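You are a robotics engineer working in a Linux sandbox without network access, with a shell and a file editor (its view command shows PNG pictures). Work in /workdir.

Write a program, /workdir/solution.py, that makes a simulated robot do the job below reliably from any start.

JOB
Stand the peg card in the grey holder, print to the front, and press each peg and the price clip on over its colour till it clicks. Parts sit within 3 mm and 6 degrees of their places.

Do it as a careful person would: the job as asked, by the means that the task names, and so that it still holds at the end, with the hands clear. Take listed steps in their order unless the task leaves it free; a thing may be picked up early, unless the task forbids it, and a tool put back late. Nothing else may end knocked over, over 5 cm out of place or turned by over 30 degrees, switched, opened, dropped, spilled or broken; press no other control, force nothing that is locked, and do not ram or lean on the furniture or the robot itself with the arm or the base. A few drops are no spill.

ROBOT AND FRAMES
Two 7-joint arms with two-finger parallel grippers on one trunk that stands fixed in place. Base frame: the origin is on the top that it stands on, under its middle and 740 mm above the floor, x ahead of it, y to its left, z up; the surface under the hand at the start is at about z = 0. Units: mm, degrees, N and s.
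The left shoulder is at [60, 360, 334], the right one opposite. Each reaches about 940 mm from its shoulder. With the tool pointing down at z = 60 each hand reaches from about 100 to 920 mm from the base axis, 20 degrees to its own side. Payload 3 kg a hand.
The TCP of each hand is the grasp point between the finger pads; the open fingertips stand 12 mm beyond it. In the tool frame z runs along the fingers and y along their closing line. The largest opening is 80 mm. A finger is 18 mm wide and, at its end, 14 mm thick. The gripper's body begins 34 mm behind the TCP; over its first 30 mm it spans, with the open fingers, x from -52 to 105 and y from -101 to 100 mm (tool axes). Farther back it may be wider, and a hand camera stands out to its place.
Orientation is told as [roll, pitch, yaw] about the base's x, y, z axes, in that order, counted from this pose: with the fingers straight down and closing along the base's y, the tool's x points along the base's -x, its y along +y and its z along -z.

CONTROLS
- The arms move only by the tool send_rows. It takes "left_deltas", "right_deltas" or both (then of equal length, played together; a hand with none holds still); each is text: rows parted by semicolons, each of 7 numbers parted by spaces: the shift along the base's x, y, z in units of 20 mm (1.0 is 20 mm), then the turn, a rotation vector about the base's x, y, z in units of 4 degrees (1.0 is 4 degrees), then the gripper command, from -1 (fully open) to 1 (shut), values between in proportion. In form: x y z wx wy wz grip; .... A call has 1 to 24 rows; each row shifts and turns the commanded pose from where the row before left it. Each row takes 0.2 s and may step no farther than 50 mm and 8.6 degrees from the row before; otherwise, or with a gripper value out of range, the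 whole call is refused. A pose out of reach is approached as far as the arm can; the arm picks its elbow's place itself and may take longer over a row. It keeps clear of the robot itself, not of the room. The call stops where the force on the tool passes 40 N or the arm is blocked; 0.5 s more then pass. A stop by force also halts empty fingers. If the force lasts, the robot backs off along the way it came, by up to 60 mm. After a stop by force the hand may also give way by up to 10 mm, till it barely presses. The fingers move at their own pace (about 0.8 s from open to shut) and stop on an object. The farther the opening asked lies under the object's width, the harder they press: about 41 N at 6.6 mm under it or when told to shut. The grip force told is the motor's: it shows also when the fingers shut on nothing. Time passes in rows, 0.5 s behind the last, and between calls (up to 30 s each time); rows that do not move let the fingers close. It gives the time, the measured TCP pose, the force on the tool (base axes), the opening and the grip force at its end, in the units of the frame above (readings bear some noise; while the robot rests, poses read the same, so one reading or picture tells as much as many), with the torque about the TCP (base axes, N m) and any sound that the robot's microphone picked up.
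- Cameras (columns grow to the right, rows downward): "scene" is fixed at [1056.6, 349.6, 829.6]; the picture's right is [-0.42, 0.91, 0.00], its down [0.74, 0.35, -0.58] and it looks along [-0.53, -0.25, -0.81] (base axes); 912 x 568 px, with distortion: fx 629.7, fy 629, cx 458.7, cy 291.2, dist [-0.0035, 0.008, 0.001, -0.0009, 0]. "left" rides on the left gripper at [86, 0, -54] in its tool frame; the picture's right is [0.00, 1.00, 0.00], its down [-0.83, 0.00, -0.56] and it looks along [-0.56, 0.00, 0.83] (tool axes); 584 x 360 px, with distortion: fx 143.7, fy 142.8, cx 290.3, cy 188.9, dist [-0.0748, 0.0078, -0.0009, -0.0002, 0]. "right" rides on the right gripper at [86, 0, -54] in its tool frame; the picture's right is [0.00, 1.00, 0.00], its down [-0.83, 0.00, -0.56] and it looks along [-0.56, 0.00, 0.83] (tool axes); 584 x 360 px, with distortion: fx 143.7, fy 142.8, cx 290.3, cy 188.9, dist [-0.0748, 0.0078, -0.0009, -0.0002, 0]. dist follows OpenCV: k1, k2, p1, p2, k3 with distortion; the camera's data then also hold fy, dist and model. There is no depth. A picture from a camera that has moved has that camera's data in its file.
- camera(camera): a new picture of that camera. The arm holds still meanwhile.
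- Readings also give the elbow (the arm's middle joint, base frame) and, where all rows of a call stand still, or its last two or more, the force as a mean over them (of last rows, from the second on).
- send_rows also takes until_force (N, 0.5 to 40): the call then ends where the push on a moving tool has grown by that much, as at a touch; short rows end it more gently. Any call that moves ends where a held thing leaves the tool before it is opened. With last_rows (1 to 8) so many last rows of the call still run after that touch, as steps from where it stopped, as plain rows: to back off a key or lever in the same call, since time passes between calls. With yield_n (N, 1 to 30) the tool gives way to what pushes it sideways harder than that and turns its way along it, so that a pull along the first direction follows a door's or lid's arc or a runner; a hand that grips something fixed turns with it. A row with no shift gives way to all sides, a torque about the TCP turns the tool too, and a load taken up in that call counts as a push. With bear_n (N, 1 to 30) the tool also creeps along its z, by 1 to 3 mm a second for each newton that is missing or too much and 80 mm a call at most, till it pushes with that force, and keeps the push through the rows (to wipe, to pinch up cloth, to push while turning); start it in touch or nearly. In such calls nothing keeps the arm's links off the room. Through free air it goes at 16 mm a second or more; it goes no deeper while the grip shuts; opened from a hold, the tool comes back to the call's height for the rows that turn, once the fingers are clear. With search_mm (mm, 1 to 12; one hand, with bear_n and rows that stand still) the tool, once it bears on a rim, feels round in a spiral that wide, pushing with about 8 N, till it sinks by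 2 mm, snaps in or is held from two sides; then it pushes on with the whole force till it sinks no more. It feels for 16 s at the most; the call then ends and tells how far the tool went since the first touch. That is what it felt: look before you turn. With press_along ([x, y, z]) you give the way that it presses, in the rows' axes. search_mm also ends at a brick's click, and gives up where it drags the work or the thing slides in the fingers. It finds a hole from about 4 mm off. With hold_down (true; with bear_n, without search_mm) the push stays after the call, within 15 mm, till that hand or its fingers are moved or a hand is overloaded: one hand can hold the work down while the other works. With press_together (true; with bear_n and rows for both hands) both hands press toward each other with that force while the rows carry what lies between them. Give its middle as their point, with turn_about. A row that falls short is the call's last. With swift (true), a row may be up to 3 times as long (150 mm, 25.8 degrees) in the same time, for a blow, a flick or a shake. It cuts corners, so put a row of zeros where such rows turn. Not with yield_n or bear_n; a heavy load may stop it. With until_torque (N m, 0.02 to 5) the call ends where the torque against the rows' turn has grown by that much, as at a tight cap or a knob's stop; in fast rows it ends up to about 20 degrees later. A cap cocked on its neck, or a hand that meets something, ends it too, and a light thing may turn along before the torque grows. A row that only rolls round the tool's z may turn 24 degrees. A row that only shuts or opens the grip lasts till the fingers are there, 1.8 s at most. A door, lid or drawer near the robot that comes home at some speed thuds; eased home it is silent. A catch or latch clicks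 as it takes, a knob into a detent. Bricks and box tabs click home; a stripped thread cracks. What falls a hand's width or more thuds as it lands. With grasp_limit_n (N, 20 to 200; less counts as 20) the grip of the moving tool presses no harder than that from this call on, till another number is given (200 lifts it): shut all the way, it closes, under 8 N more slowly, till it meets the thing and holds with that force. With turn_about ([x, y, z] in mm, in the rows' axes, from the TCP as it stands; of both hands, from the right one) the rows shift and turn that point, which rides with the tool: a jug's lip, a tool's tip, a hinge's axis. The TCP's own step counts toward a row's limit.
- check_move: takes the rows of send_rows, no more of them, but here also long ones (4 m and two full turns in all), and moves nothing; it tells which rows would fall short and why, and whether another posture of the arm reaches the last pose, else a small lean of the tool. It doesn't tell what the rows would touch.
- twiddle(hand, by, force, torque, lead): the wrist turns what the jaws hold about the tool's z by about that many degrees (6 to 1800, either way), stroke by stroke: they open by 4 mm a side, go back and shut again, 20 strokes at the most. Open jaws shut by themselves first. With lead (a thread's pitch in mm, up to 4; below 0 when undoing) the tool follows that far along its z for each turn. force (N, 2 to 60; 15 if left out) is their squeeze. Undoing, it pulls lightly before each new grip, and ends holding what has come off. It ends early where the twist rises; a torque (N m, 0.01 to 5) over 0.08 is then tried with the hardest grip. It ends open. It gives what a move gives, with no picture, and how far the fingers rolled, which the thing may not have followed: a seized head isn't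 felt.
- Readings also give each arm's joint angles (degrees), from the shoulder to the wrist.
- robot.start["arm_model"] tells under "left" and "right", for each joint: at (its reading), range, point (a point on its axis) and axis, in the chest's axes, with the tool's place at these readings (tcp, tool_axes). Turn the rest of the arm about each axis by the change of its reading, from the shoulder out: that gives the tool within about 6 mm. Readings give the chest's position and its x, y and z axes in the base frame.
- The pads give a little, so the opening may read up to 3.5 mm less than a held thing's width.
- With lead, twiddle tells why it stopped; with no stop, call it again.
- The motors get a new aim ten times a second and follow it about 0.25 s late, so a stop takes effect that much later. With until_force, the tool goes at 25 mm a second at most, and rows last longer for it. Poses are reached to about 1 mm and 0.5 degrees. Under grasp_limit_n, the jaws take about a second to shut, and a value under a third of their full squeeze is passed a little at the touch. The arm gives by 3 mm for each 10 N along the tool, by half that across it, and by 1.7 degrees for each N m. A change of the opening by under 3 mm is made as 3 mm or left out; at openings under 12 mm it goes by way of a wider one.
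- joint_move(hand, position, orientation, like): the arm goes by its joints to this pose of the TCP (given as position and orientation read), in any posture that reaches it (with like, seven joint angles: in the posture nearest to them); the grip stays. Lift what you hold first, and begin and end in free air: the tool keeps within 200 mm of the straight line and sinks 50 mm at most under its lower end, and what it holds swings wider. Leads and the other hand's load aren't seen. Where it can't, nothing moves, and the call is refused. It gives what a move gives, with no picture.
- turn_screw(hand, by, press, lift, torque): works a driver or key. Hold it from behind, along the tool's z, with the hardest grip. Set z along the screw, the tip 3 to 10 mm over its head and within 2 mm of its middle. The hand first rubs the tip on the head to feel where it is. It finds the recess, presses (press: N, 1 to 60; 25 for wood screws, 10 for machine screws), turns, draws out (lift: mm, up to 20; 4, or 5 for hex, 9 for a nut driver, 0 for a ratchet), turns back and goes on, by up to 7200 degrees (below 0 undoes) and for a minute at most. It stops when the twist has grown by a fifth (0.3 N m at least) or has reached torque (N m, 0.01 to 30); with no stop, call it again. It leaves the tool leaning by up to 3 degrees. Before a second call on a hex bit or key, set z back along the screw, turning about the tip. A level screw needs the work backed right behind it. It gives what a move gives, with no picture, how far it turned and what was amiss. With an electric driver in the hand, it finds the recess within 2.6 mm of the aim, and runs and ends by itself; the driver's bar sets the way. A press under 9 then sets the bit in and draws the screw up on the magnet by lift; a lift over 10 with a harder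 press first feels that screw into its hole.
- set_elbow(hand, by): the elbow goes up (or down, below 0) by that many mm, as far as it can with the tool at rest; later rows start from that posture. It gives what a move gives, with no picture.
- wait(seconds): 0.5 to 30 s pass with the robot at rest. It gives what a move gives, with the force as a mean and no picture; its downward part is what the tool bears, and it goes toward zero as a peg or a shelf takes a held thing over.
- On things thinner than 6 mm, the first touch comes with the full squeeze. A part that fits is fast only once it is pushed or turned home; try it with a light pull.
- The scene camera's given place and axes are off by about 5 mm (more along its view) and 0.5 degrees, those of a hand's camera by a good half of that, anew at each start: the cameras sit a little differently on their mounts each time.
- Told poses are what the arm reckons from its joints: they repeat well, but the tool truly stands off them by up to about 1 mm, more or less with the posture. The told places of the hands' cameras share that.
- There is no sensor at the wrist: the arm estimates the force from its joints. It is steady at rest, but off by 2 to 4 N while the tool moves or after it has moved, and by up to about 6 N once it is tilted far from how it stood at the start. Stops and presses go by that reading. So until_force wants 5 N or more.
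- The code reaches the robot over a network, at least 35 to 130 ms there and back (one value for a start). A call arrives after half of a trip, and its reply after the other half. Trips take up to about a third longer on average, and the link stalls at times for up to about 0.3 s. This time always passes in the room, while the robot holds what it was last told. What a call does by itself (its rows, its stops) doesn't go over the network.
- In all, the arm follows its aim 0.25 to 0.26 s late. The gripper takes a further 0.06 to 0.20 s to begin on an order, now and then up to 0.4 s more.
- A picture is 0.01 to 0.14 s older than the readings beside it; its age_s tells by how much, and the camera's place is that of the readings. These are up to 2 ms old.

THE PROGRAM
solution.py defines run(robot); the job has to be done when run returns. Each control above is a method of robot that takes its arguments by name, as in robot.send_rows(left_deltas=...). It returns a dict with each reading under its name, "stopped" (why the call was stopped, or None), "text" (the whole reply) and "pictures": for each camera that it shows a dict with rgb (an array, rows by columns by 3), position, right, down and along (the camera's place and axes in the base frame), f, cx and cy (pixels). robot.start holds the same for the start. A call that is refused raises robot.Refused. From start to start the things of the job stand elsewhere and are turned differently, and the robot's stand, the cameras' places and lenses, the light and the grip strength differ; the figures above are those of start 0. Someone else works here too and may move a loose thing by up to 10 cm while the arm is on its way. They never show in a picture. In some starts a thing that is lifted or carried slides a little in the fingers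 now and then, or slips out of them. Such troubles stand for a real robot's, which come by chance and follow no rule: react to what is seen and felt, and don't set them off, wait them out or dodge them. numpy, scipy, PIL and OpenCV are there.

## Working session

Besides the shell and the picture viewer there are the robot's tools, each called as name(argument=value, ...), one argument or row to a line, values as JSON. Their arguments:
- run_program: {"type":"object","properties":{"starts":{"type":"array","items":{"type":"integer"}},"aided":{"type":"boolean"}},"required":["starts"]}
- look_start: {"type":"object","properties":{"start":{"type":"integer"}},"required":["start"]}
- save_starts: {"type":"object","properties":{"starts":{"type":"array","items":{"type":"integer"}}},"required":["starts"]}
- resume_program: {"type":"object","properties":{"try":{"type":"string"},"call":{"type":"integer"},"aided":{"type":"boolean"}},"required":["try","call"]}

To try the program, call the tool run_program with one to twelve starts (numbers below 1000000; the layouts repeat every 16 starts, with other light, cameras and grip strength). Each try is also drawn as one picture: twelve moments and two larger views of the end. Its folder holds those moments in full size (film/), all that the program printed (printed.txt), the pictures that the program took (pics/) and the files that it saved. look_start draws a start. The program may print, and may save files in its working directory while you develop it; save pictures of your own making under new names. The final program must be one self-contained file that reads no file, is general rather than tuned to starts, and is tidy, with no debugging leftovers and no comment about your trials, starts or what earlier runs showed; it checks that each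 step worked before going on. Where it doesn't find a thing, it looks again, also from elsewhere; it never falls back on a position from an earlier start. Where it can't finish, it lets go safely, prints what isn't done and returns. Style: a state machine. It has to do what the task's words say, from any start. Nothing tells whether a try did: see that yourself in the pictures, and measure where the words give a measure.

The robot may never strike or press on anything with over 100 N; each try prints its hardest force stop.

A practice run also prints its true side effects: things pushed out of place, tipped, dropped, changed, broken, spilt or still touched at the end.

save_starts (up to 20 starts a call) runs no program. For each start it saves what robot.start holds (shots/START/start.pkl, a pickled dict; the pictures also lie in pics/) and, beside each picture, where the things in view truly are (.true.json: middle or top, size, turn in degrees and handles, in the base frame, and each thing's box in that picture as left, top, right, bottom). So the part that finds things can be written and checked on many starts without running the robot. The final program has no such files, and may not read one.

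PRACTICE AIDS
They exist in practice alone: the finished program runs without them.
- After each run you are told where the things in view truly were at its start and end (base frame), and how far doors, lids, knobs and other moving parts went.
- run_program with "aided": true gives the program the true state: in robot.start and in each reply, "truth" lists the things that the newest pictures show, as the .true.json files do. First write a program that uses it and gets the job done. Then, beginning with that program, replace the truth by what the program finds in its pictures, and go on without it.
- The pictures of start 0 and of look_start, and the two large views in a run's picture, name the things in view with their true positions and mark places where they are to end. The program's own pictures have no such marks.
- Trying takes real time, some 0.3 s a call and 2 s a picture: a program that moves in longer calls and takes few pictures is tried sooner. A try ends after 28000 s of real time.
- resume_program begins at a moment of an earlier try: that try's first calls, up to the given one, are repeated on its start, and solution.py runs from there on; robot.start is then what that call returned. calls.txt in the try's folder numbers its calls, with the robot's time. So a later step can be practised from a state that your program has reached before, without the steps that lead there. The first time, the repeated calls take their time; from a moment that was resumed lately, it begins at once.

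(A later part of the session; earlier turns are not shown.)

```bash
cd /workdir && wc -l src/*.py && cat src/10_base.py src/20_shapes.py src/30_pictures.py
```

```text
   95 src/10_base.py
  184 src/20_shapes.py
  205 src/30_pictures.py
   90 src/40_survey.py
  168 src/45_scene.py
  177 src/50_arm.py
  130 src/60_planner.py
  394 src/70_job.py
 1443 total
"""Stand the peg card in its holder, then press the pegs and the price clip on.

Units are mm, degrees and N. Poses are 4 x 4 matrices in the base frame. A hand's
frame lies at its TCP and equals the base's axes when the fingers point straight down
and close along y: its z runs back along the fingers, and the camera sits on its -x side.
A thing's frame lies at the middle of its foot, with x along the card or rail.
"""
import itertools
from collections import Counter, namedtuple
from contextlib import suppress
from dataclasses import dataclass, replace
from functools import cached_property, lru_cache

import cv2
import numpy as np
from scipy.spatial.transform import Rotation


# ---------------------------------------------------------------- poses

def pose(place=(0, 0, 0), yaw=0.0, pitch=0.0, roll=0.0):
    T = np.eye(4)
    T[:3, :3] = Rotation.from_euler('xyz', [roll, pitch, yaw], degrees=True).as_matrix()
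    T[:3, 3] = place
    return T


def shift(x=0.0, y=0.0, z=0.0):
    T = np.eye(4)
    T[:3, 3] = x, y, z
    return T


def from_twist(twist):
    T = shift(*twist[:3])
    T[:3, :3] = Rotation.from_rotvec(twist[3:], degrees=True).as_matrix()
    return T


def to_twist(T):
    return np.r_[T[:3, 3], Rotation.from_matrix(T[:3, :3]).as_rotvec(degrees=True)]


def inverse(T):
    return np.linalg.inv(T)


def apply(T, points):
    return np.asarray(points) @ T[:3, :3].T + T[:3, 3]


def yaw_of(T):
    return np.degrees(np.arctan2(T[1, 0], T[0, 0]))


def facing_like(T, other):
    """The pose, turned half round if that makes it face the way the other does."""
    return T @ pose(yaw=180 * (T[:3, 0] @ other[:3, 0] < 0))


def raised(T, height):
    return shift(z=height) @ T


def at_height(T, z):
    return raised(T, z - T[2, 3])


def wrap(angle, period=360):
    return (angle + period / 2) % period - period / 2


def distance(A, B):
    return np.linalg.norm(A[:3, 3] - B[:3, 3])


def unit(vectors):
    return vectors / (np.linalg.norm(vectors, axis=-1, keepdims=True) + 1e-9)


def ramp(value, zero, one):
    return np.clip((value - zero) / (one - zero), 0, 1)


def evenly(a, b, step):
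    return np.linspace(a, b, int(np.ceil(np.linalg.norm(b - a) / step)) + 1)


def box_points(box, step):
    """Points on the faces of a box that is given as three (low, high) pairs."""
    axes = [evenly(low, high, step) for low, high in box]
    grid = np.stack(np.meshgrid(*axes), -1).reshape(-1, 3)
    return grid[np.isclose(grid[:, :, None], np.array(box)).any((1, 2))]


# ---------------------------------------------------------------- shapes of the things

PEG_COLOURS = ('red', 'yellow', 'green', 'blue')
CLIP_COLOUR = 'orange'
BAR_PLACES = [-133.9 + 21 * i for i in range(12)] + [128.0]
CARD_EDGE = 105.0       # height of the card's top edge between its teeth
HOLDER_FLOOR = 8.0
REST_FLOOR = 10.0
RAIL_FLOOR = 12.0
LEAFLET_SLOPE = 0.51    # mm back for each mm up

# Weights of red, green and blue whose sum drops when an edge is crossed outward.
TONES = {
    'red': (1, -1, 0), 'yellow': (.5, .5, -1), 'green': (-.8, 1, -.6), 'blue': (-1, 0, 1),
    'orange': (1, 0, -1), 'wood': (1, -1, 0), 'grey': (.5, -1, .5), 'light': (.3, .4, .3),
    'paper': (1, -.7, .3), 'navy': (-.6, -.4, 0), 'red bar': (0, -.6, -.4), 'yellow bar': (0, 0, -1),
    'green bar': (-.5, 0, -.5), 'blue bar': (-.7, -.3, 0), 'orange bar': (0, -.2, -.8),
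    'dark': (-.3, -.4, -.3),
}


class Shape:
    """Convex solids, and points along the edges by which a camera can place them."""

    def __init__(self, step):
        self.step = step
        self.lines, self.planes, self.cloud = [], [], []

    def edge(self, a, b, faces, outward, tone, outline=False):
        """An outline shows where just one of its two faces does; a mark where the first does."""
        self.lines.append((a, b, faces[0], faces[-1], outward, TONES[tone], [outline] * 3))

    def prism(self, span, profile, tone=None):
        """A convex (y, z) profile drawn out along x."""
        corners = np.c_[np.zeros(len(profile)), profile]
        following = np.roll(corners, -1, 0)
        normals = unit(np.cross(following - corners, (1, 0, 0)))
        normals *= np.sign(normals[0] @ (corners[0] - corners.mean(0)))
        ends = [(np.array([x, 0., 0.]), np.array([side, 0., 0.]))
                for x, side in zip(sorted(span), (-1, 1))]
        planes = [np.r_[n, -n @ p] for p, n in [*zip(corners, normals), *ends]]
        self.planes.append(planes + planes[:1] * (8 - len(planes)))
        rim = np.vstack([evenly(a, b, max(self.step, 6)) for a, b in zip(corners, following)])
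        self.cloud += [rim + x for x in evenly(ends[0][0], ends[1][0], max(self.step, 6))]
        if tone is None:
            return
        for a, b, face, before in zip(corners, following, normals, np.roll(normals, 1, 0)):
            self.edge(a + ends[0][0], a + ends[1][0], (before, face), before + face, tone, True)
            for x, end in ends:
                self.edge(a + x, b + x, (end, face), end + face, tone, True)

    def box(self, x, y, z, tone=None):
        self.prism(x, [(y[0], z[0]), (y[1], z[0]), (y[1], z[1]), (y[0], z[1])], tone)

    def finish(self):
        lines = np.array(self.lines, float)
        lengths = np.linalg.norm(lines[:, 1] - lines[:, 0], axis=1)
        counts = np.round(lengths / self.step - .2).astype(int)
        parts = np.concatenate([(np.arange(n) + .75) / (n + .5) for n in counts])
        a, b, self.face, self.other_face, self.outward, self.tone, outline = \
            np.repeat(lines, counts, 0).transpose(1, 0, 2)
        self.points = a + parts[:, None] * (b - a)
        self.tangent = unit(b - a)
        self.outline = outline[:, 0] > 0
        self.planes = np.array(self.planes)
        self.cloud = np.unique(np.vstack(self.cloud), axis=0)
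        self.bounds = np.c_[self.cloud.min(0), self.cloud.max(0)]
        return self


def card_shape(bar_colours):
    shape, y, front = Shape(7), -1.5, [(0, -1, 0)]
    for x, colour in zip(BAR_PLACES, bar_colours):
        half, tone = 12.6 if colour == CLIP_COLOUR else 6.5, colour + ' bar'
        for side, z in ((-1, 55), (1, 103.2)):
            shape.edge((x + side * half, y, 57), (x + side * half, y, 101), front, (side, 0, 0), tone)
            shape.edge((x - half + 2, y, z), (x + half - 2, y, z), front, (0, 0, side), tone)
    for side, z in ((-1, 23.8), (1, 51.3)):
        shape.edge((-148, y, z), (148, y, z), front, (0, 0, side), 'navy')
    shape.box((-150, 150), (-1.5, 1.5), (0, CARD_EDGE), 'light')
    for x in [place - 10.5 for place in BAR_PLACES[:-1]] + [109.5, 146]:
        shape.box((x - 3, x + 3), (-1.5, 1.5), (CARD_EDGE, 110))
    return shape.finish()


def holder_shape():
    shape, top = Shape(5), 29.5
    shape.box((-161.4, 161.4), (-21.6, 21.6), (0, HOLDER_FLOOR), 'grey')
    for s in (-1, 1):
        shape.box((s * 161.4, s * 183.7), (-11.7, 11.7), (0, 3.2), 'grey')
        shape.box((-151, 151), (s * 4.1, s * 13.7), (HOLDER_FLOOR, top), 'grey')
        shape.box((s * 153.4, s * 159.9), (-13.7, 13.7), (HOLDER_FLOOR, top), 'grey')
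        for y, seen_from, way in ((4.1, (0, 0, 1), -1), (13.7, (0, s * .93, .37), 1)):
            shape.edge((-150, s * y, top), (150, s * y, top), [seen_from], (0, s * way, 0), 'light')
        for x, seen_from, way in ((153.4, (-s * .7, 0, .7), -1), (159.9, (s, 0, 0), 1)):
            shape.edge((s * x, -13, top), (s * x, 13, top), [seen_from], (s * way, 0, 0), 'light')
    return shape.finish()


def slot_depth(colour):
    return 22.0 if colour == CLIP_COLOUR else 38.0


@lru_cache(None)
def part_shape(colour):
    """A peg or, in its colour, the price clip: a head on two legs."""
    shape = Shape(3)
    if colour == CLIP_COLOUR:
        span, head = (-11.75, 11.75), [(5.2, 22), (5.1, 51.6)]
        leg = [(4.2, 0), (5.3, 0), (5.2, 22), (2, 22), (2, 6)]
    else:
        span, head = (-5.75, 5.75), [(7, 38.5), (8.15, 61.5), (6, 67.5)]
        leg = [(4.8, 0.4), (6.4, 0.4), (8.1, 27), (7, 38.5), (2, 38.5), (2, 8)]
    shape.prism(span, head + [(-y, z) for y, z in reversed(head)], colour)
    for side in (-1, 1):
        shape.prism(span, [(side * y, z) for y, z in leg], colour)
    return shape.finish()


def rail_shape(length):
    shape = Shape(6)
    shape.box((-length / 2, length / 2), (-26, 26), (0, RAIL_FLOOR), 'wood')
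    shape.box((-length / 2 + 4, length / 2 - 4), (-1.2, 1.2), (RAIL_FLOOR, 30))
    return shape.finish()


def rest_shape():
    shape = Shape(6)
    shape.box((-100, 100), (-26, 26), (0, REST_FLOOR), 'wood')
    for x, y in itertools.product((-1, 1), repeat=2):
        shape.box((x * 56, x * 94), (y * 2, y * 16), (REST_FLOOR, 28))
    return shape.finish()


def leaflet_shape():
    shape = Shape(10)
    shape.prism((-210, 210), [(0, 0), (2, 0), (265 * LEAFLET_SLOPE + 2, 265), (265 * LEAFLET_SLOPE, 265)], 'paper')
    return shape.finish()


def pads_shape(opening):
    """The black pads of the fingers, as the camera on their own hand sees them."""
    shape, near = Shape(1.5), [(-1, 0, 0)]
    for side in (-1, 1):
        inner, outer = side * (opening / 2 + 2.5), side * (opening / 2 + 9.05)
        shape.box((-9, 9), (inner, outer), (-9, 5.45))
        shape.edge((-9, inner, -9), (-9, outer, -9), near, (0, 0, -1), 'dark')
        shape.edge((9, inner, 5.45), (9, outer, 5.45), near, (0, 0, 1), 'dark')
        shape.edge((-9, outer, -8), (-9, outer, 5), near, (0, side, 0), 'dark')
    return shape.finish()


def hand_boxes(opening):
    """Boxes round the fingers, the body, the camera with its clamp, and the wrist."""
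    inner = opening / 2
    fingers = [((-half, half), sorted((side * inner, side * (inner + thick))), z)
               for side in (-1, 1)
               for half, thick, z in ((9, 14, (-12, 9)), (10, 21, (9, 20)), (11, 28, (20, 34)))]
    return np.array(fingers + [((-32, 32), (-102, 102), (34, 100)), ((30, 53), (-25, 25), (44, 100)),
                               ((-107, -30), (-25, 25), (46, 115)), ((-55, 55), (-55, 55), (100, 250))])


class Thing:
    def __init__(self, name, shape, T, colour=None):
        self.name, self.shape, self.T, self.colour = name, shape, T, colour
        self.riders = ()        # things that sit on it and move with it

    def move_to(self, T):
        for rider in self.riders:
            rider.T = T @ inverse(self.T) @ rider.T
        self.T = T

    def first_hit(self, eye, points):
        """The share of the way from the eye to each point at which the thing is met."""
        back, planes = inverse(self.T), self.shape.planes
        eye, points = apply(back, eye), apply(back, points)
        rate = planes[..., :3] @ (points - eye).T
        rate[np.abs(rate) < 1e-9] = 1e-9
        share = -(planes[..., :3] @ eye + planes[..., 3])[..., None] / rate
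        enter = np.where(rate < 0, share, 0).max(1)
        leave = np.where(rate > 0, share, np.inf).min(1)
        return np.where(enter < leave, enter, np.inf).min(0)


# ---------------------------------------------------------------- pictures

TABLE_COLOUR = np.array([122., 148., 120.])     # each picture is balanced to make the top this
MOUNT_ERROR = np.array([3, 3, 4, .3, .3, .3])
POSE_ERROR = np.array([.3, .3, .3, .05, .05, .05])
ON_TABLE = (20, 20, 0, 0, 0, 10)                # play of a thing that stands on a known level
NEARLY_KNOWN = (2, 2, 0, 0, 0, 1)

# Points on edges, how their pixels change across the edge as they move, the offsets
# found there in pixels, how many pixels were searched, and a weight for each.
Edges = namedtuple('Edges', 'points gradient offset searched weight')


def told_pose(data):
    u, _, vt = np.linalg.svd(np.array([data['right'], data['down'], data['along']]).T)
    T = shift(*data['position'])
    T[:3, :3] = u @ vt
    return T


class Picture:
    """A picture with its lens. mount is the camera's error, shared by all its pictures."""

    def __init__(self, data, mount, hand=None, opening=0.0):
        self.data, self.mount, self.hand, self.opening = data, mount, hand, opening
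        self.told = told_pose(data)
        self.slack = np.zeros(6)
        self.free = np.ones(data['rgb'].shape[:2], np.float32)
        if hand is not None:
            for box in hand_boxes(opening)[:7]:
                outline = self.project(apply(hand, box_points(box + [-1, 1], 12)))
                cv2.fillConvexPoly(self.free, cv2.convexHull(outline.round().astype(np.int32)), 0)
        self.free = cv2.erode(self.free, np.ones((5, 5)), borderValue=0)
        self.rgb = data['rgb'].astype(np.float32)
        self.balance()

    def balance(self):
        pixels = self.project(box_points(((150, 900), (-390, 390), (0, 0)), 15))
        colours = self.read(self.rgb, pixels)[self.shows(pixels)]
        green = 1 - colours[:, ::2].mean(1) / (colours[:, 1] + 1)
        top = colours[(green > .09) & (green < .4)]
        if len(top) > 30:
            self.rgb *= (TABLE_COLOUR / np.median(top, 0)).astype(np.float32)

    @property
    def T(self):
        return self.told @ from_twist(self.mount + self.slack)

    @property
    def pads(self):
        """The pads go with the camera wherever the arm truly is, so they tell its mount alone."""
        return Thing('pads', pads_shape(self.opening), self.T @ inverse(self.told @ from_twist(self.mount)) @ self.hand)

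    def project(self, points):
        data, local = self.data, apply(inverse(self.T), points)
        depth = np.maximum(local[..., 2], .2 * np.hypot(local[..., 0], local[..., 1]) + 1e-6)
        x, y = local[..., 0] / depth, local[..., 1] / depth
        k1, k2, p1, p2, k3 = data.get('dist', np.zeros(5))
        r2 = x * x + y * y
        gain = 1 + r2 * (k1 + r2 * (k2 + r2 * k3))
        u = data['f'] * (x * gain + 2 * p1 * x * y + p2 * (r2 + 2 * x * x))
        v = data.get('fy', data['f']) * (y * gain + p1 * (r2 + 2 * y * y) + 2 * p2 * x * y)
        return np.stack([u + data['cx'] - .5, v + data['cy'] - .5], -1)

    @staticmethod
    def read(image, pixels, method=cv2.INTER_LINEAR):
        grid = pixels.astype(np.float32).reshape(-1, pixels.shape[-2], 2)
        return cv2.remap(image, grid, None, method).reshape(pixels.shape[:-1] + image.shape[2:])

    def shows(self, pixels):
        return self.read(self.free, pixels) > .9

    @cached_property
    def colours(self):
        """For each colour's name, how much (0 to 1) each pixel is of that colour."""
        h, s, v = cv2.split(cv2.cvtColor(self.rgb / 255, cv2.COLOR_RGB2HSV))
        green = 1 - self.rgb[..., ::2].mean(2) / (self.rgb[..., 1] + 1)

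        def hue(middle, half, soft):
            return ramp(np.abs(wrap(h - middle)), half + soft, half - soft)

        vivid = ramp(s * v, .45, .56)
        return {
            'red': hue(2, 15, 3) * ramp(s, .35, .5),
            'yellow': hue(54, 13, 2) * ramp(s, .45, .6),
            'green': hue(125, 35, 10) * ramp(s, .33, .47),
            'blue': hue(215, 20, 6) * ramp(s, .3, .45),
            'orange': hue(27, 9, 2) * np.maximum(vivid, ramp(s, .86, .94) * ramp(v, .35, .45)),
            'wood': hue(33, 11, 4) * ramp(s, .28, .42) * (1 - vivid),
            'grey': ramp(green, .13, .07) * ramp(s, .35, .22) * ramp(v, .58, .48),
            'white': ramp(green, .13, .08) * ramp(s, .32, .22) * ramp(v, .45, .6),
            'table': hue(118, 35, 10) * ramp(green, .09, .13) * ramp(s, .47, .33),
        }

    def edges(self, thing, others, reach, on_hand=False):
        """Where the thing's edges truly lie, up to reach mm from where its pose puts them."""
        shape, R, eye = thing.shape, thing.T[:3, :3], self.T[:3, 3]
        points = apply(thing.T, shape.points)
        view = unit(eye - points)
        facing, other = np.sum(shape.face @ R.T * view, 1), np.sum(shape.other_face @ R.T * view, 1)
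        keep = np.where(shape.outline, facing * other < 0, facing > .15)
        keep = np.flatnonzero(keep & (self.shows(self.project(points)) | on_hand))
        points, tangent = points[keep], shape.tangent[keep] @ R.T
        out = unit(np.cross(tangent, view[keep]))
        out *= np.sign(np.sum(out * (shape.outward[keep] @ R.T), 1))[:, None]
        nearly = 1 - 1 / np.linalg.norm(eye - points, axis=1)
        seen = thing.first_hit(eye, points) > nearly
        seen &= ~shape.outline[keep] | np.isinf(thing.first_hit(eye, points + .7 * out))
        for cover, side in itertools.product(others, (-1.5, 1.5)):
            if cover is not thing:
                seen &= cover.first_hit(eye, points + side * out) > nearly
        if seen.sum() < 3:
            return None
        points, tangent, out, tone = points[seen], tangent[seen], out[seen], shape.tone[keep][seen]

        pixels, *moved = self.project(points + np.r_[np.zeros((1, 3)), np.eye(3) / 10][:, None])
        rates = np.stack(moved - pixels, -1) * 10
        along = np.einsum('nij,nj->ni', rates, tangent)
        density, along = np.linalg.norm(along, axis=1) * shape.step, unit(along)
        across = along[:, ::-1] * [1, -1]
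        scale = np.einsum('ni,nij,nj->n', across, rates, out)
        across *= np.sign(scale)[:, None]
        searched = np.clip(reach * np.abs(scale), 1.5, 12)
        steps = np.linspace(-1, 1, 25)
        offsets = searched[:, None] * steps
        drop = 0
        for side, aside in itertools.product((-1, 1), (-1, 0, 1)):
            at = (pixels + aside * along)[:, None] + (offsets + .8 * side)[..., None] * across[:, None]
            drop = drop - side / 3 * np.einsum('nkc,nc->nk', self.read(self.rgb, at, cv2.INTER_CUBIC), tone)
        drop *= self.shows(pixels[:, None] + offsets[..., None] * across[:, None]) | on_hand
        peak = (drop[:, 1:-1] >= drop[:, :-2]) & (drop[:, 1:-1] > drop[:, 2:])
        score = np.where(peak, drop[:, 1:-1] * np.exp(-.7 * steps[1:-1] ** 2), 0)
        rows, best = np.arange(len(score)), score.argmax(1) + 1
        before, top, after = (drop[rows, best + k] for k in (-1, 0, 1))
        between = (before - after) / np.minimum(before - 2 * top + after, -1e-6) / 2
        found = score.max(1) > 4
        offset = np.where(found, offsets[rows, best] + between * searched / 12, searched)
        weight = found * top ** 2 / (top ** 2 + 15 ** 2) * np.minimum(1, density / 2.5)
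        return Edges(points, np.einsum('ni,nij->nj', across, rates), offset, searched, weight)


def twist_rates(T, points, gradient):
    local = gradient @ T[:3, :3]
    return np.hstack([local, np.radians(np.cross(apply(inverse(T), points), local))])


def add_edges(equations, found, frames):
    """Add edges to normal equations in the twists of some frames, given as (number, pose, sign)."""
    points, gradient, offset, searched, weight = found
    rates = np.hstack([sign * twist_rates(T, points, gradient) for _, T, sign in frames])
    columns = [6 * number + i for number, _, _ in frames for i in range(6)]
    weight = 4 * weight / (1 + (offset / (.3 * searched)) ** 2)
    equations[np.ix_(columns, columns + [-1])] += (rates.T * weight) @ np.c_[rates, offset]


def fit(pictures, play, others=(), reaches=(6, 4, 2.5, 1.5, 1.5), calibrate=False, pivot=np.eye(4)):
    """Move things until their edges lie on those in the pictures.

    play tells for each thing how far it may shift along and turn about the axes of the
    pivot, which is a pose in the thing's frame. With calibrate, the mount of the camera
    that took the pictures is corrected too. Gives for each thing the share of its visible
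    edge points that found their edge.
    """
    things = list(play)
    pieces = [(i, thing, piece) for i, thing in enumerate(things) for piece in (thing, *thing.riders)]
    others, mount = {*others, *things}, len(things)
    first = [thing.T @ pivot for thing in things]
    spread = [*play.values(), MOUNT_ERROR * calibrate] + [POSE_ERROR * (len(pictures) > 1)] * len(pictures)
    stiffness = np.maximum(np.concatenate(spread), 1e-4) ** -2.
    for reach in reaches:
        state = np.concatenate([to_twist(inverse(T) @ thing.T @ pivot) for T, thing in zip(first, things)]
                               + [pictures[0].mount * calibrate] + [p.slack for p in pictures])
        equations = np.c_[np.diag(stiffness), -stiffness * state]
        hits = {thing: [] for thing in things}
        for k, picture in enumerate(pictures):
            camera = [(mount, picture.T, -1), (mount + 1 + k, picture.T, -1)]
            if calibrate and (found := picture.edges(picture.pads, (), min(reach, 6), on_hand=True)):
                add_edges(equations, found, camera[:1])
            for i, thing, piece in pieces:
                if found := picture.edges(piece, others, reach):
                    add_edges(equations, found, [(i, thing.T @ pivot, 1)] + camera)
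                    hits[thing].extend((np.abs(found.offset) < 1) & (found.weight > 0))
        steps = np.linalg.solve(equations[:, :-1], equations[:, -1]).reshape(-1, 6)
        for thing, step in zip(things, steps):
            thing.move_to(thing.T @ pivot @ from_twist(step) @ inverse(pivot))
        pictures[0].mount += steps[mount] * calibrate
        for picture, step in zip(pictures, steps[mount + 1:]):
            picture.slack += step
    return {thing: np.sum(found) / max(len(found), 8) for thing, found in hits.items()}


def best_fit(pictures, thing, guesses, play, others, reaches, enough=.88, pivot=np.eye(4)):
    """Fit the thing from one guess after another, and keep the best. Gives its share of edges."""
    best, best_T = 0.0, thing.T
    for guess in guesses:
        thing.move_to(guess)
        seen = fit(pictures, {thing: play}, others, reaches, pivot=pivot)[thing]
        if seen > best:
            best, best_T = seen, thing.T
        if best > enough:
            break
    thing.move_to(best_T)
    return best
```

```bash
cd /workdir && cat src/40_survey.py src/45_scene.py src/50_arm.py
```

```text
# ---------------------------------------------------------------- finding the things

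def probes(colour, xs, ys, z, weight):
    return [(colour, x, y, z, weight / (len(xs) * len(ys))) for x in xs for y in ys]


def spread(half, count):
    return np.linspace(-half, half, count)


def plinth_probes(colour, half_length, half_width, z, count):
    """A low block of one colour with bare table round it."""
    xs = spread(half_length - 6, count)
    return (probes(colour, xs, spread(half_width - 6, 2), z, .7)
            + probes('table', xs, spread(half_width + 14, 2), 0, .3)
            + probes(colour, xs, spread(half_width + 14, 2), z, -.4)
            + probes(colour, spread(half_length + 8, 2), spread(half_width - 6, 2), z, -.2))


HOLDER_PROBES = plinth_probes('grey', 162, 20, 10, 12)
RAIL_PROBES = plinth_probes('wood', 110, 26, RAIL_FLOOR, 8)
CLIP_PROBES = ([probe for z in (30, 45, 59) for probe in probes(CLIP_COLOUR, spread(8, 3), [0], z, 1 / 3)]
               + probes(CLIP_COLOUR, spread(8, 3), spread(12, 2), 62, -.3))
CARD_PROBES = (probes('blue', spread(142, 12), [0], REST_FLOOR + 37, .35)
               + probes('white', spread(130, 2), [0], REST_FLOOR + 14, .15)
               + probes(CLIP_COLOUR, BAR_PLACES[-1] + spread(6, 3), [0], REST_FLOOR + 68, .15)
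               + probes(CLIP_COLOUR, BAR_PLACES[-1] + spread(6, 3), [0], REST_FLOOR + 94, .15)
               + [probe for colour in PEG_COLOURS for z in (68, 94)
                  for probe in probes(colour, BAR_PLACES[:-1], [0], REST_FLOOR + z, .2)])
LEAFLET_PROBES = (probes('table', spread(195, 6), [-14], 0, .3)
                  + probes('table', spread(195, 6), [7], 14, -.3)
                  + [probe for z in (14, 80, 160) for y in [z * LEAFLET_SLOPE]
                     for probe in probes('white', spread(198, 5), [y], z, .1)
                     + probes('table', spread(198, 2), [y], z, -.4)
                     + probes('table', spread(225, 2), [y], z, .2)])


class Plan:
    """Maps of the table on which several pictures vote for a colour at a height."""

    CELL = 3.0
    CORNER = np.array([30., -510.])
    SIZE = (340, 350)

    def __init__(self, pictures):
        self.pictures, self.pixels, self.layers = pictures, {}, {}
        self.cells = self.CORNER + self.CELL * np.indices(self.SIZE)[::-1].transpose(1, 2, 0)

    def layer(self, colour, z):
        if z not in self.pixels:
            points = np.dstack([self.cells, np.full(self.SIZE, z)])
            self.pixels[z] = [picture.project(points) for picture in self.pictures]
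        if (colour, z) not in self.layers:
            votes = voters = 0
            for picture, pixels in zip(self.pictures, self.pixels[z]):
                shown = picture.shows(pixels)
                votes = votes + shown * picture.read(picture.colours[colour], pixels)
                voters = voters + shown
            self.layers[colour, z] = (votes / np.maximum(voters, 2)).astype(np.float32)
        return self.layers[colour, z]

    def near(self, thing, margin):
        """The cells within a margin of the ground that a thing covers."""
        outline = (apply(thing.T, thing.shape.cloud)[:, :2] - self.CORNER) / self.CELL
        outside = np.ones(self.SIZE, np.uint8)
        cv2.fillConvexPoly(outside, cv2.convexHull(outline.round().astype(np.int32)), 0)
        return cv2.distanceTransform(outside, cv2.DIST_L2, 5) * self.CELL <= margin

    def search(self, pattern, yaws, least, count=1, apart=0.0, barred=None):
        """The best poses on the table for a pattern of probes."""
        pad = int(max(np.hypot(x, y) for _, x, y, _, _ in pattern) / self.CELL) + 2
        padded = {(colour, z): np.pad(self.layer(colour, z), pad) for colour, _, _, z, _ in pattern}
        best, best_yaw = np.full(self.SIZE, -1, np.float32), np.zeros(self.SIZE)
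        for yaw in yaws:
            score, turn = np.zeros(self.SIZE, np.float32), pose(yaw=yaw)[:2, :2]
            for colour, x, y, z, weight in pattern:
                i, j = pad + np.round(turn @ (x, y) / self.CELL).astype(int)
                score += np.float32(weight) * padded[colour, z][j:j + self.SIZE[0], i:i + self.SIZE[1]]
            best_yaw[score > best] = yaw
            best = np.maximum(best, score)
        if barred is not None:
            best[barred] = -1
        found = []
        while len(found) < count and best.max() > least:
            cell = np.unravel_index(best.argmax(), self.SIZE)
            found.append(pose((*self.cells[cell], 0), best_yaw[cell]))
            best[np.linalg.norm(self.cells - self.cells[cell], axis=2) <= apart] = -1
        return found


WIDE_SEARCH = (20, 14, 10, 6, 4, 3, 2.5, 2.5)
WELL_SEEN, PARTLY_SEEN = .62, .3        # shares of a thing's edges that are found
STANDING = (2, 1, .5, 3, .1, .3)        # play of the card in the holder
LEANING = (.3, .2, 0, 3, 0, .15)


def colour_votes(pictures, colour, points):
    """The mean vote of the pictures for a colour, over the last but one axis of points."""
    votes = voters = 0
    for picture in pictures:
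        pixels = picture.project(points)
        shown = picture.shows(pixels)
        votes = votes + (shown * picture.read(picture.colours[colour], pixels)).sum(-1)
        voters = voters + shown.sum(-1)
    return votes / np.maximum(voters, 1)


def gap_between(a, b):
    """The least distance from the points of one thing to the box round another."""
    points, (low, high) = apply(inverse(b.T) @ a.T, a.shape.cloud), b.shape.bounds.T
    return np.linalg.norm(points - np.clip(points, low, high), axis=1).min()


def new_part(colour, T):
    return Thing('price clip' if colour == CLIP_COLOUR else f'{colour} peg', part_shape(colour), T, colour)


class Scene:
    """What is known of the things on the table."""

    def __init__(self):
        self.holder = self.card = self.rest = self.leaflet = None
        self.bar_colours = []
        self.rails = []
        self.waiting = []       # parts that are not on the card
        self.mounted = {}       # parts on the card, by their bar

    def things(self, *but):
        known = [self.holder, self.card, self.rest, self.leaflet,
                 *self.rails, *self.waiting, *self.mounted.values()]
        return [thing for thing in known if thing and thing not in but]

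    @property
    def card_seat(self):
        return self.holder.T @ shift(z=HOLDER_FLOOR)

    @property
    def upright_card(self):
        """The card can lean and slide a little in the holder. This is its pose without the lean."""
        return self.card_seat @ shift((inverse(self.card_seat) @ self.card.T)[0, 3])

    def seat(self, bar, like=None):
        """The place of a part on the card; with like, the way round that is nearer to that pose."""
        T = self.card.T @ shift(BAR_PLACES[bar], 0, CARD_EDGE - slot_depth(self.bar_colours[bar]))
        return T if like is None else facing_like(T, like)

    def seats(self, bar):
        """A peg may sit either way round; the clip shows its price to the front."""
        turns = (0,) if self.bar_colours[bar] == CLIP_COLOUR else (0, 180)
        return [self.seat(bar) @ pose(yaw=turn) for turn in turns]

    def survey(self, pictures, card_stands):
        """Find all things in pictures that one hand took from several places."""
        if card_stands:
            if self.place_standing_card(pictures) < PARTLY_SEEN:
                raise Trouble('the card is not seen in the holder')
            fit(pictures, {self.card: STANDING}, self.things(), WIDE_SEARCH[2:], calibrate=True)
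        else:
            self.find_holder_and_card(pictures)
        plan = Plan(pictures)
        self.find_leaflet(plan)
        self.find_waiting_parts(plan)
        plain = [self.card, *self.rails, *self.waiting] + [self.holder] * (not self.card_in_holder)
        fit(pictures, dict.fromkeys(plain, NEARLY_KNOWN), self.things(), (2, 2), calibrate=True)

    @property
    def card_in_holder(self):
        return distance(self.card.T, self.card_seat) < 12

    def find_holder_and_card(self, pictures):
        plan = Plan(pictures)
        holders = plan.search(HOLDER_PROBES, range(-90, 90, 3), .35)
        cards = plan.search(CARD_PROBES, range(0, 360, 3), .2)
        if not ((holders or self.holder) and cards):
            raise Trouble('the holder or the card is not in sight')
        holder, T = self.holder or Thing('holder', holder_shape(), holders[0]), cards[0] @ shift(z=REST_FLOOR)
        for _ in range(2):
            bars = apply(T, [[(x, -1.5, z) for z in (65, 80, 95)] for x in BAR_PLACES[:-1]])
            votes = np.array([colour_votes(pictures, colour, bars) for colour in PEG_COLOURS])
            colours = [PEG_COLOURS[i] for i in votes.argmax(0)] + [CLIP_COLOUR]
            card = Thing('card', card_shape(colours), T)
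            unknown = [card] if self.holder else [card, holder]
            seen = fit(pictures, dict.fromkeys(unknown, ON_TABLE), [holder], WIDE_SEARCH, calibrate=True)
            T = card.T
        if min(seen.values()) < WELL_SEEN:
            raise Trouble('the holder or the card is not seen clearly')
        self.holder, self.card, self.bar_colours = holder, card, colours
        holder.T, card.riders = facing_like(holder.T, T), self.mounted.values()
        if not (self.rest and self.card_in_holder):
            self.rest = Thing('card rest', rest_shape(), T @ shift(z=-REST_FLOOR))

    def place_standing_card(self, pictures, play=STANDING):
        """Gives the share of the card, with the parts on it, that is seen standing in the holder."""
        guesses = [self.card.T] + [self.upright_card @ pose(roll=lean) for lean in (0, 3, -3)]
        return best_fit(pictures, self.card, guesses, play, self.things(), (8, 5, 3, 2, 2), .8)

    def place_mounted_part(self, pictures, bar):
        """Gives the share of a part that is seen on the card, at or near its seat."""
        part = self.mounted[bar]
        crotch = shift(z=slot_depth(part.colour))
        guesses = [part.T] + [self.seat(bar, part.T) @ crotch @ pose((x, 0, z), 0, tilt) @ inverse(crotch)
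                              for x in (0, 6, -6) for tilt in (0, 10, -10) for z in (0, 8, 16)]
        return best_fit(pictures, part, guesses, (4, .5, 4, .5, 5, .5), self.things(), (5, 4, 3, 2, 2), .78)

    def find_leaflet(self, plan):
        front = round(yaw_of(self.holder.T))
        behind = (plan.cells - self.holder.T[:2, 3]) @ self.holder.T[:2, 1] > 30
        guesses = plan.search(LEAFLET_PROBES, range(front - 39, front + 40, 3), .1, 3, 40, ~behind)
        if guesses:
            self.leaflet = Thing('leaflet', leaflet_shape(), guesses[0])
            best_fit(plan.pictures, self.leaflet, guesses, ON_TABLE, self.things(), (30, 30) + WIDE_SEARCH)

    def find_waiting_parts(self, plan):
        self.rails, self.waiting = [], []
        barred = plan.near(self.rest, 20) | plan.near(self.card, 20)
        for T in plan.search(RAIL_PROBES, range(-90, 90, 3), .4, 4, 60, barred):
            self.try_rail(plan.pictures, 220, [T], PEG_COLOURS)
        for T in plan.search(CLIP_PROBES, range(-90, 90, 15), .3, 2, 40, barred):
            self.try_rail(plan.pictures, 60, [T @ pose(yaw=yaw) for yaw in range(0, 180, 30)], [CLIP_COLOUR])

    def try_rail(self, pictures, length, guesses, colours):
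        """Keep the guess at a rail that the pictures bear out best, with the parts on it."""
        best, best_score = None, 0
        for T in guesses:
            rail = Thing('rail', rail_shape(length), T)
            fit(pictures, {rail: ON_TABLE}, self.things(), WIDE_SEARCH)
            rail.T = facing_like(rail.T, self.holder.T)
            if any(gap_between(rail, other) == 0 for other in self.rails):
                continue
            parts = self.parts_on(rail, pictures, colours)
            seen = fit(pictures, dict.fromkeys([rail] + parts, NEARLY_KNOWN), self.things(), (4, 3, 2))
            parts = [part for part in parts if seen[part] > .5]
            score = sum(seen[thing] for thing in [rail] + parts)
            if seen[rail] > WELL_SEEN and score > best_score:
                best, best_score = (rail, parts), score
        if best:
            self.rails.append(best[0])
            self.waiting += best[1]

    @staticmethod
    def parts_on(rail, pictures, colours):
        xs = np.arange(*rail.shape.bounds[0] + (5, -5))
        scores = []
        for colour in colours:
            half, _, top = part_shape(colour).bounds[:, 1]
            inside, beside = (
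                colour_votes(pictures, colour, apply(rail.T, [
                    [(x + dx, 0, RAIL_FLOOR + top - dz) for dx in offsets for dz in (5, 15, 25)] for x in xs]))
                for offsets in (spread(half - 2, 3), spread(half + 10, 2)))
            scores.append(inside - .3 * beside)
        scores, parts = np.array(scores), []
        while scores.max() > .35:
            colour, at = np.unravel_index(scores.argmax(), scores.shape)
            parts.append(new_part(colours[colour], rail.T @ shift(xs[at], 0, RAIL_FLOOR)))
            scores[:, np.abs(xs - xs[at]) < 26] = 0
        return parts


# ---------------------------------------------------------------- arms

ROW_SHIFT, ROW_TURN, CALL_ROWS = 44.0, 7.8, 24
ARM_GIVE = 0.3          # mm for each N along the tool
WRIST = (88.0, 0.0, 207.0)      # the forearm's end in the wrist's frame
WRIST_RANGE = (200.0, 708.0)    # its distance from the shoulder
ROLL_RANGE = 160.0


class Trouble(Exception):
    """A step did not go as planned."""


def step_between(A, B):
    """The shift and the rotation vector, in the base's axes, that lead from A to B."""
    return B[:3, 3] - A[:3, 3], to_twist(B @ inverse(A))[3:]


def stepped(T, move, turn):
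    return from_twist(np.r_[T[:3, 3] + move, turn]) @ shift(*-T[:3, 3]) @ T


def line(A, B, step=ROW_SHIFT):
    """The poses after A on the straight way to B."""
    move, turn = step_between(A, B)
    count = int(max(np.linalg.norm(move) / step, np.linalg.norm(turn) / ROW_TURN)) + 1
    return [stepped(A, part * move, part * turn) for part in np.arange(1, count + 1) / count]


class Arm:
    """One arm with its hand and camera. Both arms share the newest readings."""

    def __init__(self, robot, name, readings):
        self.robot, self.name, self.readings = robot, name, readings
        self.shoulder = np.add(readings['chest position'], readings['arm_model'][name]['point'][1])
        self.side = np.sign(self.shoulder[1])
        self.asked_opening = self.opening
        self.mount = np.zeros(6)
        self.heard = ''
        self.held = None
        self.strain = np.zeros(6)       # by how much the commanded pose leads the hand

    def reading(self, key):
        return self.readings[f'{self.name}_{key}']

    @property
    def T(self):
        return pose(self.reading('position'), *self.reading('orientation')[::-1])

    @property
    def opening(self):
        return self.reading('gripper_width')

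    @property
    def force(self):
        return np.array(self.reading('ft_force'))

    @property
    def holds(self):
        return self.held is not None and abs(self.opening - self.held.width) < 2.5

    @property
    def calibrated(self):
        return self.mount.any()

    def to_polar(self, T):
        """Bearing and range from the shoulder, height, the wrist's roll, and two leans."""
        x, y, _ = T[:3, 3] - self.shoulder
        bearing = np.degrees(np.arctan2(y, x))
        yaw = np.degrees(np.arctan2(T[1, 0] - T[0, 1], T[0, 0] + T[1, 1]))
        lean = to_twist(pose(yaw=-yaw) @ T)[3:5]
        return np.r_[bearing, np.hypot(x, y), T[2, 3], wrap(yaw - bearing + 45 * self.side), lean]

    def from_polar(self, bearing, radius, z, roll, *lean):
        return (pose((*self.shoulder[:2], z), bearing) @ pose((radius, 0, 0), roll - 45 * self.side)
                @ from_twist(np.r_[0, 0, 0, lean, 0]))

    def swing(self, A, B):
        """The poses after A on an arc round the shoulder to B, within the wrist's range."""
        a, b = self.to_polar(A), self.to_polar(B)
        bearing, radius, z, roll, *lean = b - a
        length = np.linalg.norm([np.radians(bearing) * max(a[1], b[1]), radius, z])
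        turn = abs(bearing + roll) + np.linalg.norm(lean)
        count = int(max(length / ROW_SHIFT, turn / ROW_TURN)) + 1
        return [self.from_polar(*q) for q in np.linspace(a, b, count + 1)[1:]]

    def from_other_shoulder(self, T):
        return (T[:3, 3] - self.shoulder * (1, -1, 1)) * (1, 1, 0)

    def roll_to(self, T):
        return abs(self.to_polar(T)[3] - self.to_polar(self.T)[3])

    def wrist_frame(self, T):
        """The hand's frame, rolled till its x points toward the shoulder."""
        x, y, _ = apply(inverse(T), self.shoulder)
        return T @ pose(yaw=np.degrees(np.arctan2(y, x)))

    def spans(self, T):
        """Whether the arm's lengths and the wrist's roll allow this pose."""
        stretch = np.linalg.norm(apply(self.wrist_frame(T), WRIST) - self.shoulder)
        return WRIST_RANGE[0] < stretch < WRIST_RANGE[1] and abs(self.to_polar(T)[3]) < ROLL_RANGE

    def rows(self, poses):
        """The rows that lead from the first pose through the others, as a named argument."""
        grip = np.clip(1 - self.asked_opening / 40, -1, 1)
        steps = [step_between(A, B) for A, B in zip(poses, poses[1:])]
        text = '; '.join(' '.join(f'{v:.5f}' for v in (*move / 20, *turn / 4, grip)) for move, turn in steps)
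        return {f'{self.name}_deltas': text}

    def can_follow(self, legs):
        """Ask the robot whether the legs, each a list of poses, are in reach one after another."""
        for stride in itertools.count(1):
            poses = [T for leg in legs for T in leg[::-stride][::-1]]
            if len(poses) <= CALL_ROWS:
                break
        try:
            return 'fall short' not in self.robot.check_move(**self.rows([self.T] + poses))['text']
        except self.robot.Refused:
            return False

    def follow(self, poses, **options):
        """Move through the poses. Gives why the move was stopped, or None."""
        poses, self.heard = [self.T] + poses, ''
        for i in range(0, len(poses) - 1, CALL_ROWS):
            reply = self.robot.send_rows(**self.rows(poses[i:i + CALL_ROWS + 1]), **options)
            self.readings.update(reply)
            self.heard += str(reply.get('heard') or '')
            if self.held:
                self.held.thing.T = self.T @ inverse(self.held.T)
            if reply['stopped']:
                return reply['stopped']
        return None

    def travel(self, poses):
        stopped = self.follow(poses)
        if stopped or distance(self.T, poses[-1]) > 12:
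            raise Trouble(f'the {self.name} hand did not arrive: {stopped or "out of reach"}')

    def reposture(self, goal, joints):
        """Go by the joints, high above the table, which also untwists the arm."""
        orientation = Rotation.from_matrix(goal[:3, :3]).as_euler('xyz', degrees=True)
        try:
            self.readings.update(self.robot.joint_move(
                hand=self.name, position=goal[:3, 3].tolist(), orientation=orientation.tolist(), like=joints))
        except self.robot.Refused:
            self.travel(self.swing(self.T, goal))

    def move(self, goal, step=ROW_SHIFT, **options):
        return self.follow(line(self.T, goal, step), **options)

    def settle(self, goal, within=.8):
        """Make a short move in free air, and correct it if the hand is not quite there."""
        for _ in range(2):
            move, turn = step_between(self.T, goal)
            if max(np.linalg.norm(move), np.linalg.norm(turn)) > within and self.move(goal, 8):
                raise Trouble(f'the {self.name} hand was stopped')

    def push(self, goal):
        """Move a few mm against a load, under which the arm gives way."""
        stopped = self.move(goal, 3)
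        self.strain = (self.strain + np.concatenate(step_between(self.T, goal))) * (not stopped)
        return stopped

    def relax(self):
        """Take the load off that pushing has built up, and stay in place."""
        self.move(stepped(self.T, *-self.strain.reshape(2, 3)), 4)
        self.strain = np.zeros(6)

    def set_opening(self, width):
        self.asked_opening = width
        self.move(self.T)

    def look(self):
        data = self.robot.camera(camera=self.name)['pictures'][self.name]
        return Picture(data, self.mount, self.T, self.opening)
```

```bash
cd /workdir && cat src/60_planner.py
```

```text
# ---------------------------------------------------------------- planning the moves

TRAVEL_GAP, WORK_GAP = 14.0, 1.5    # kept from all things in free travel, and close to the work
SHOULDER_ROOM = 300.0               # a raised hand stays this far from the other arm's shoulder
HOVER, TRAVEL_HEIGHT = 32.0, 220.0
NUDGES = ((0, 0), (0, 1), (0, -1), (1, 0), (-1, 0), (0, 2), (0, -2))
WRIST_BOX = np.array([((0, 145), (-85, 85), (152, 270))])


def clearance(poses, boxes, things):
    """The least gap, up to 30 mm, from the boxes at these poses to the things and the table."""
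    cloud = np.vstack([np.empty((0, 3))] + [apply(thing.T, thing.shape.cloud) for thing in things])
    corners = np.array([corner for box in boxes for corner in itertools.product(*box)])
    least = 30.0
    for T in poses:
        placed = apply(T, corners)
        low, high = placed.min(0), placed.max(0)
        near = cloud[cloud[:, 2] > low[2] - least]
        near = apply(inverse(T), near[((near > low - least) & (near < high + least)).all(1)])[:, None]
        gaps = np.linalg.norm(near - np.clip(near, boxes[..., 0], boxes[..., 1]), axis=2)
        least = min(low[2], gaps.min(initial=least))
    return least


@dataclass
class Grasp:
    """A way to hold a thing: T is the hand's pose in the thing's frame."""
    thing: Thing
    T: np.ndarray
    width: float
    opening: float
    cost: float = 0.0
    misses: int = 0         # attempts at fitting the thing that have failed

    @property
    def hand(self):
        return self.thing.T @ self.T

    def nudge(self, size):
        """A small shift that differs from one attempt to the next."""
        return shift(*np.multiply(size, NUDGES[self.misses % len(NUDGES)]))


def card_grasps(card):
    return [Grasp(card, pose((0, 0, 88), turn, lean), 3.0, 36.0, abs(lean))
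            for turn in (0, 180) for lean in (0, 8)]


def head_grasps(part):
    """Grasps from above: by the broad sides, or else by the very top of the other two."""
    half_length, half_width, top = part.shape.bounds[:, 1]
    grasps = []
    for turn, lean in itertools.product((0, 180), (0, 10, -10, 18, -18, 25, -25, 32, 39, 46, 53)):
        cost = abs(lean) + 4 * (lean < 0)
        grasps += [Grasp(part, pose((0, 0, top - 8 + max(lean - 25, 0) / 3), turn, lean), 2 * half_width, 2 * half_width + 16, cost),
                   Grasp(part, pose((0, 0, top + 3.5), turn + 90, lean), 2 * half_length, 2 * half_length + 12,
                         cost + 70)]
    return grasps


def waist_grasps(part):
    _, half_width, top = part.shape.bounds[:, 1]
    return [Grasp(part, pose((0, 0, top - 25), turn), 2 * half_width, 2 * half_width + 16) for turn in (0, 180)]


class Planner:
    """Finds and follows ways for the hands that keep clear of the things in the scene."""

    def __init__(self, scene):
        self.scene = scene

    def gap(self, arm, poses, opening, ignore=()):
        """The least gap on a way, for the hand, the wrist behind it, and what it holds."""
        held = arm.held
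        things = self.scene.things(held and held.thing, *ignore)
        poses = poses[:1] + [T for A, B in zip(poses, poses[1:]) for T in line(A, B, 9)]
        bodies = [(poses, hand_boxes(opening)), (map(arm.wrist_frame, poses), WRIST_BOX)]
        if held:
            bodies.append(([T @ inverse(held.T) for T in poses], held.thing.shape.bounds[None]))
        return min(clearance(*body, things) for body in bodies)

    def gates(self, arm, T, z, opening):
        """Poses at height z that the hand can rise to from T in a straight line."""
        away = arm.from_other_shoulder(T)
        missing = SHOULDER_ROOM - np.linalg.norm(away)
        gates = [at_height(T, max(z, T[2, 3]))]
        if missing > 0:
            ways = [apply(pose(yaw=turn), unit(away)) * missing * (1 + abs(turn) / 140)
                    for turn in np.array([-35, 0, -70, 35, 70]) * arm.side]
            gates = [shift(*way) @ gates[0] for way in ways] + gates
        least = min(5.0, self.gap(arm, [T], opening)) - .5
        return [gate for gate in gates if arm.spans(gate) and self.gap(arm, [T, gate], opening) > least]

    def routes(self, arm, goal, opening):
        """Ways to the goal, the lowest first: up, round the shoulder, and down."""
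        start = arm.T
        low, high = sorted((start[2, 3], goal[2, 3]))
        high = max(low, min(high, TRAVEL_HEIGHT))
        for z in np.r_[high + np.array([0, 25, 50, 80, 120, 170, 230]), evenly(high, low, 60)[1:]]:
            for up, down in itertools.product(self.gates(arm, start, z, opening)[:2],
                                              self.gates(arm, goal, z, opening)[:2]):
                arc = arm.swing(up, down)
                if all(map(arm.spans, arc)) and self.gap(arm, [up] + arc, opening) > TRAVEL_GAP:
                    yield line(start, up, 36), arc, line(down, goal, 30)

    def way(self, arm, goal, opening=None, beyond=()):
        """The poses of a route that the robot says it can follow, and go on from; or None."""
        for legs in itertools.islice(self.routes(arm, goal, opening or arm.opening), 2):
            if arm.can_follow([*legs, *([T] for T in beyond)]):
                return [T for leg in legs for T in leg + leg[-1:] * (len(leg) > 1)]
        return None

    def go(self, arm, goals):
        """Travel to the first of the goals that can be reached, and give it."""
        for goal in filter(arm.spans, goals):
            poses = self.way(arm, goal)
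            if poses:
                arm.travel(poses)
                return goal
        raise Trouble(f'the {arm.name} hand has no free way')

    def view(self, arm, T):
        """Take a picture from this pose, or from one near it that is in reach."""
        bearing, radius, z, roll, *lean = arm.to_polar(T)
        roll = np.clip(roll, 10 - ROLL_RANGE, ROLL_RANGE - 10)
        self.go(arm, [arm.from_polar(bearing + aside * arm.side, np.clip(radius, 300, 740), z + up, roll, *lean)
                      for up in (0, 50) for aside in (0, 10, -10)])
        return arm.look()
```

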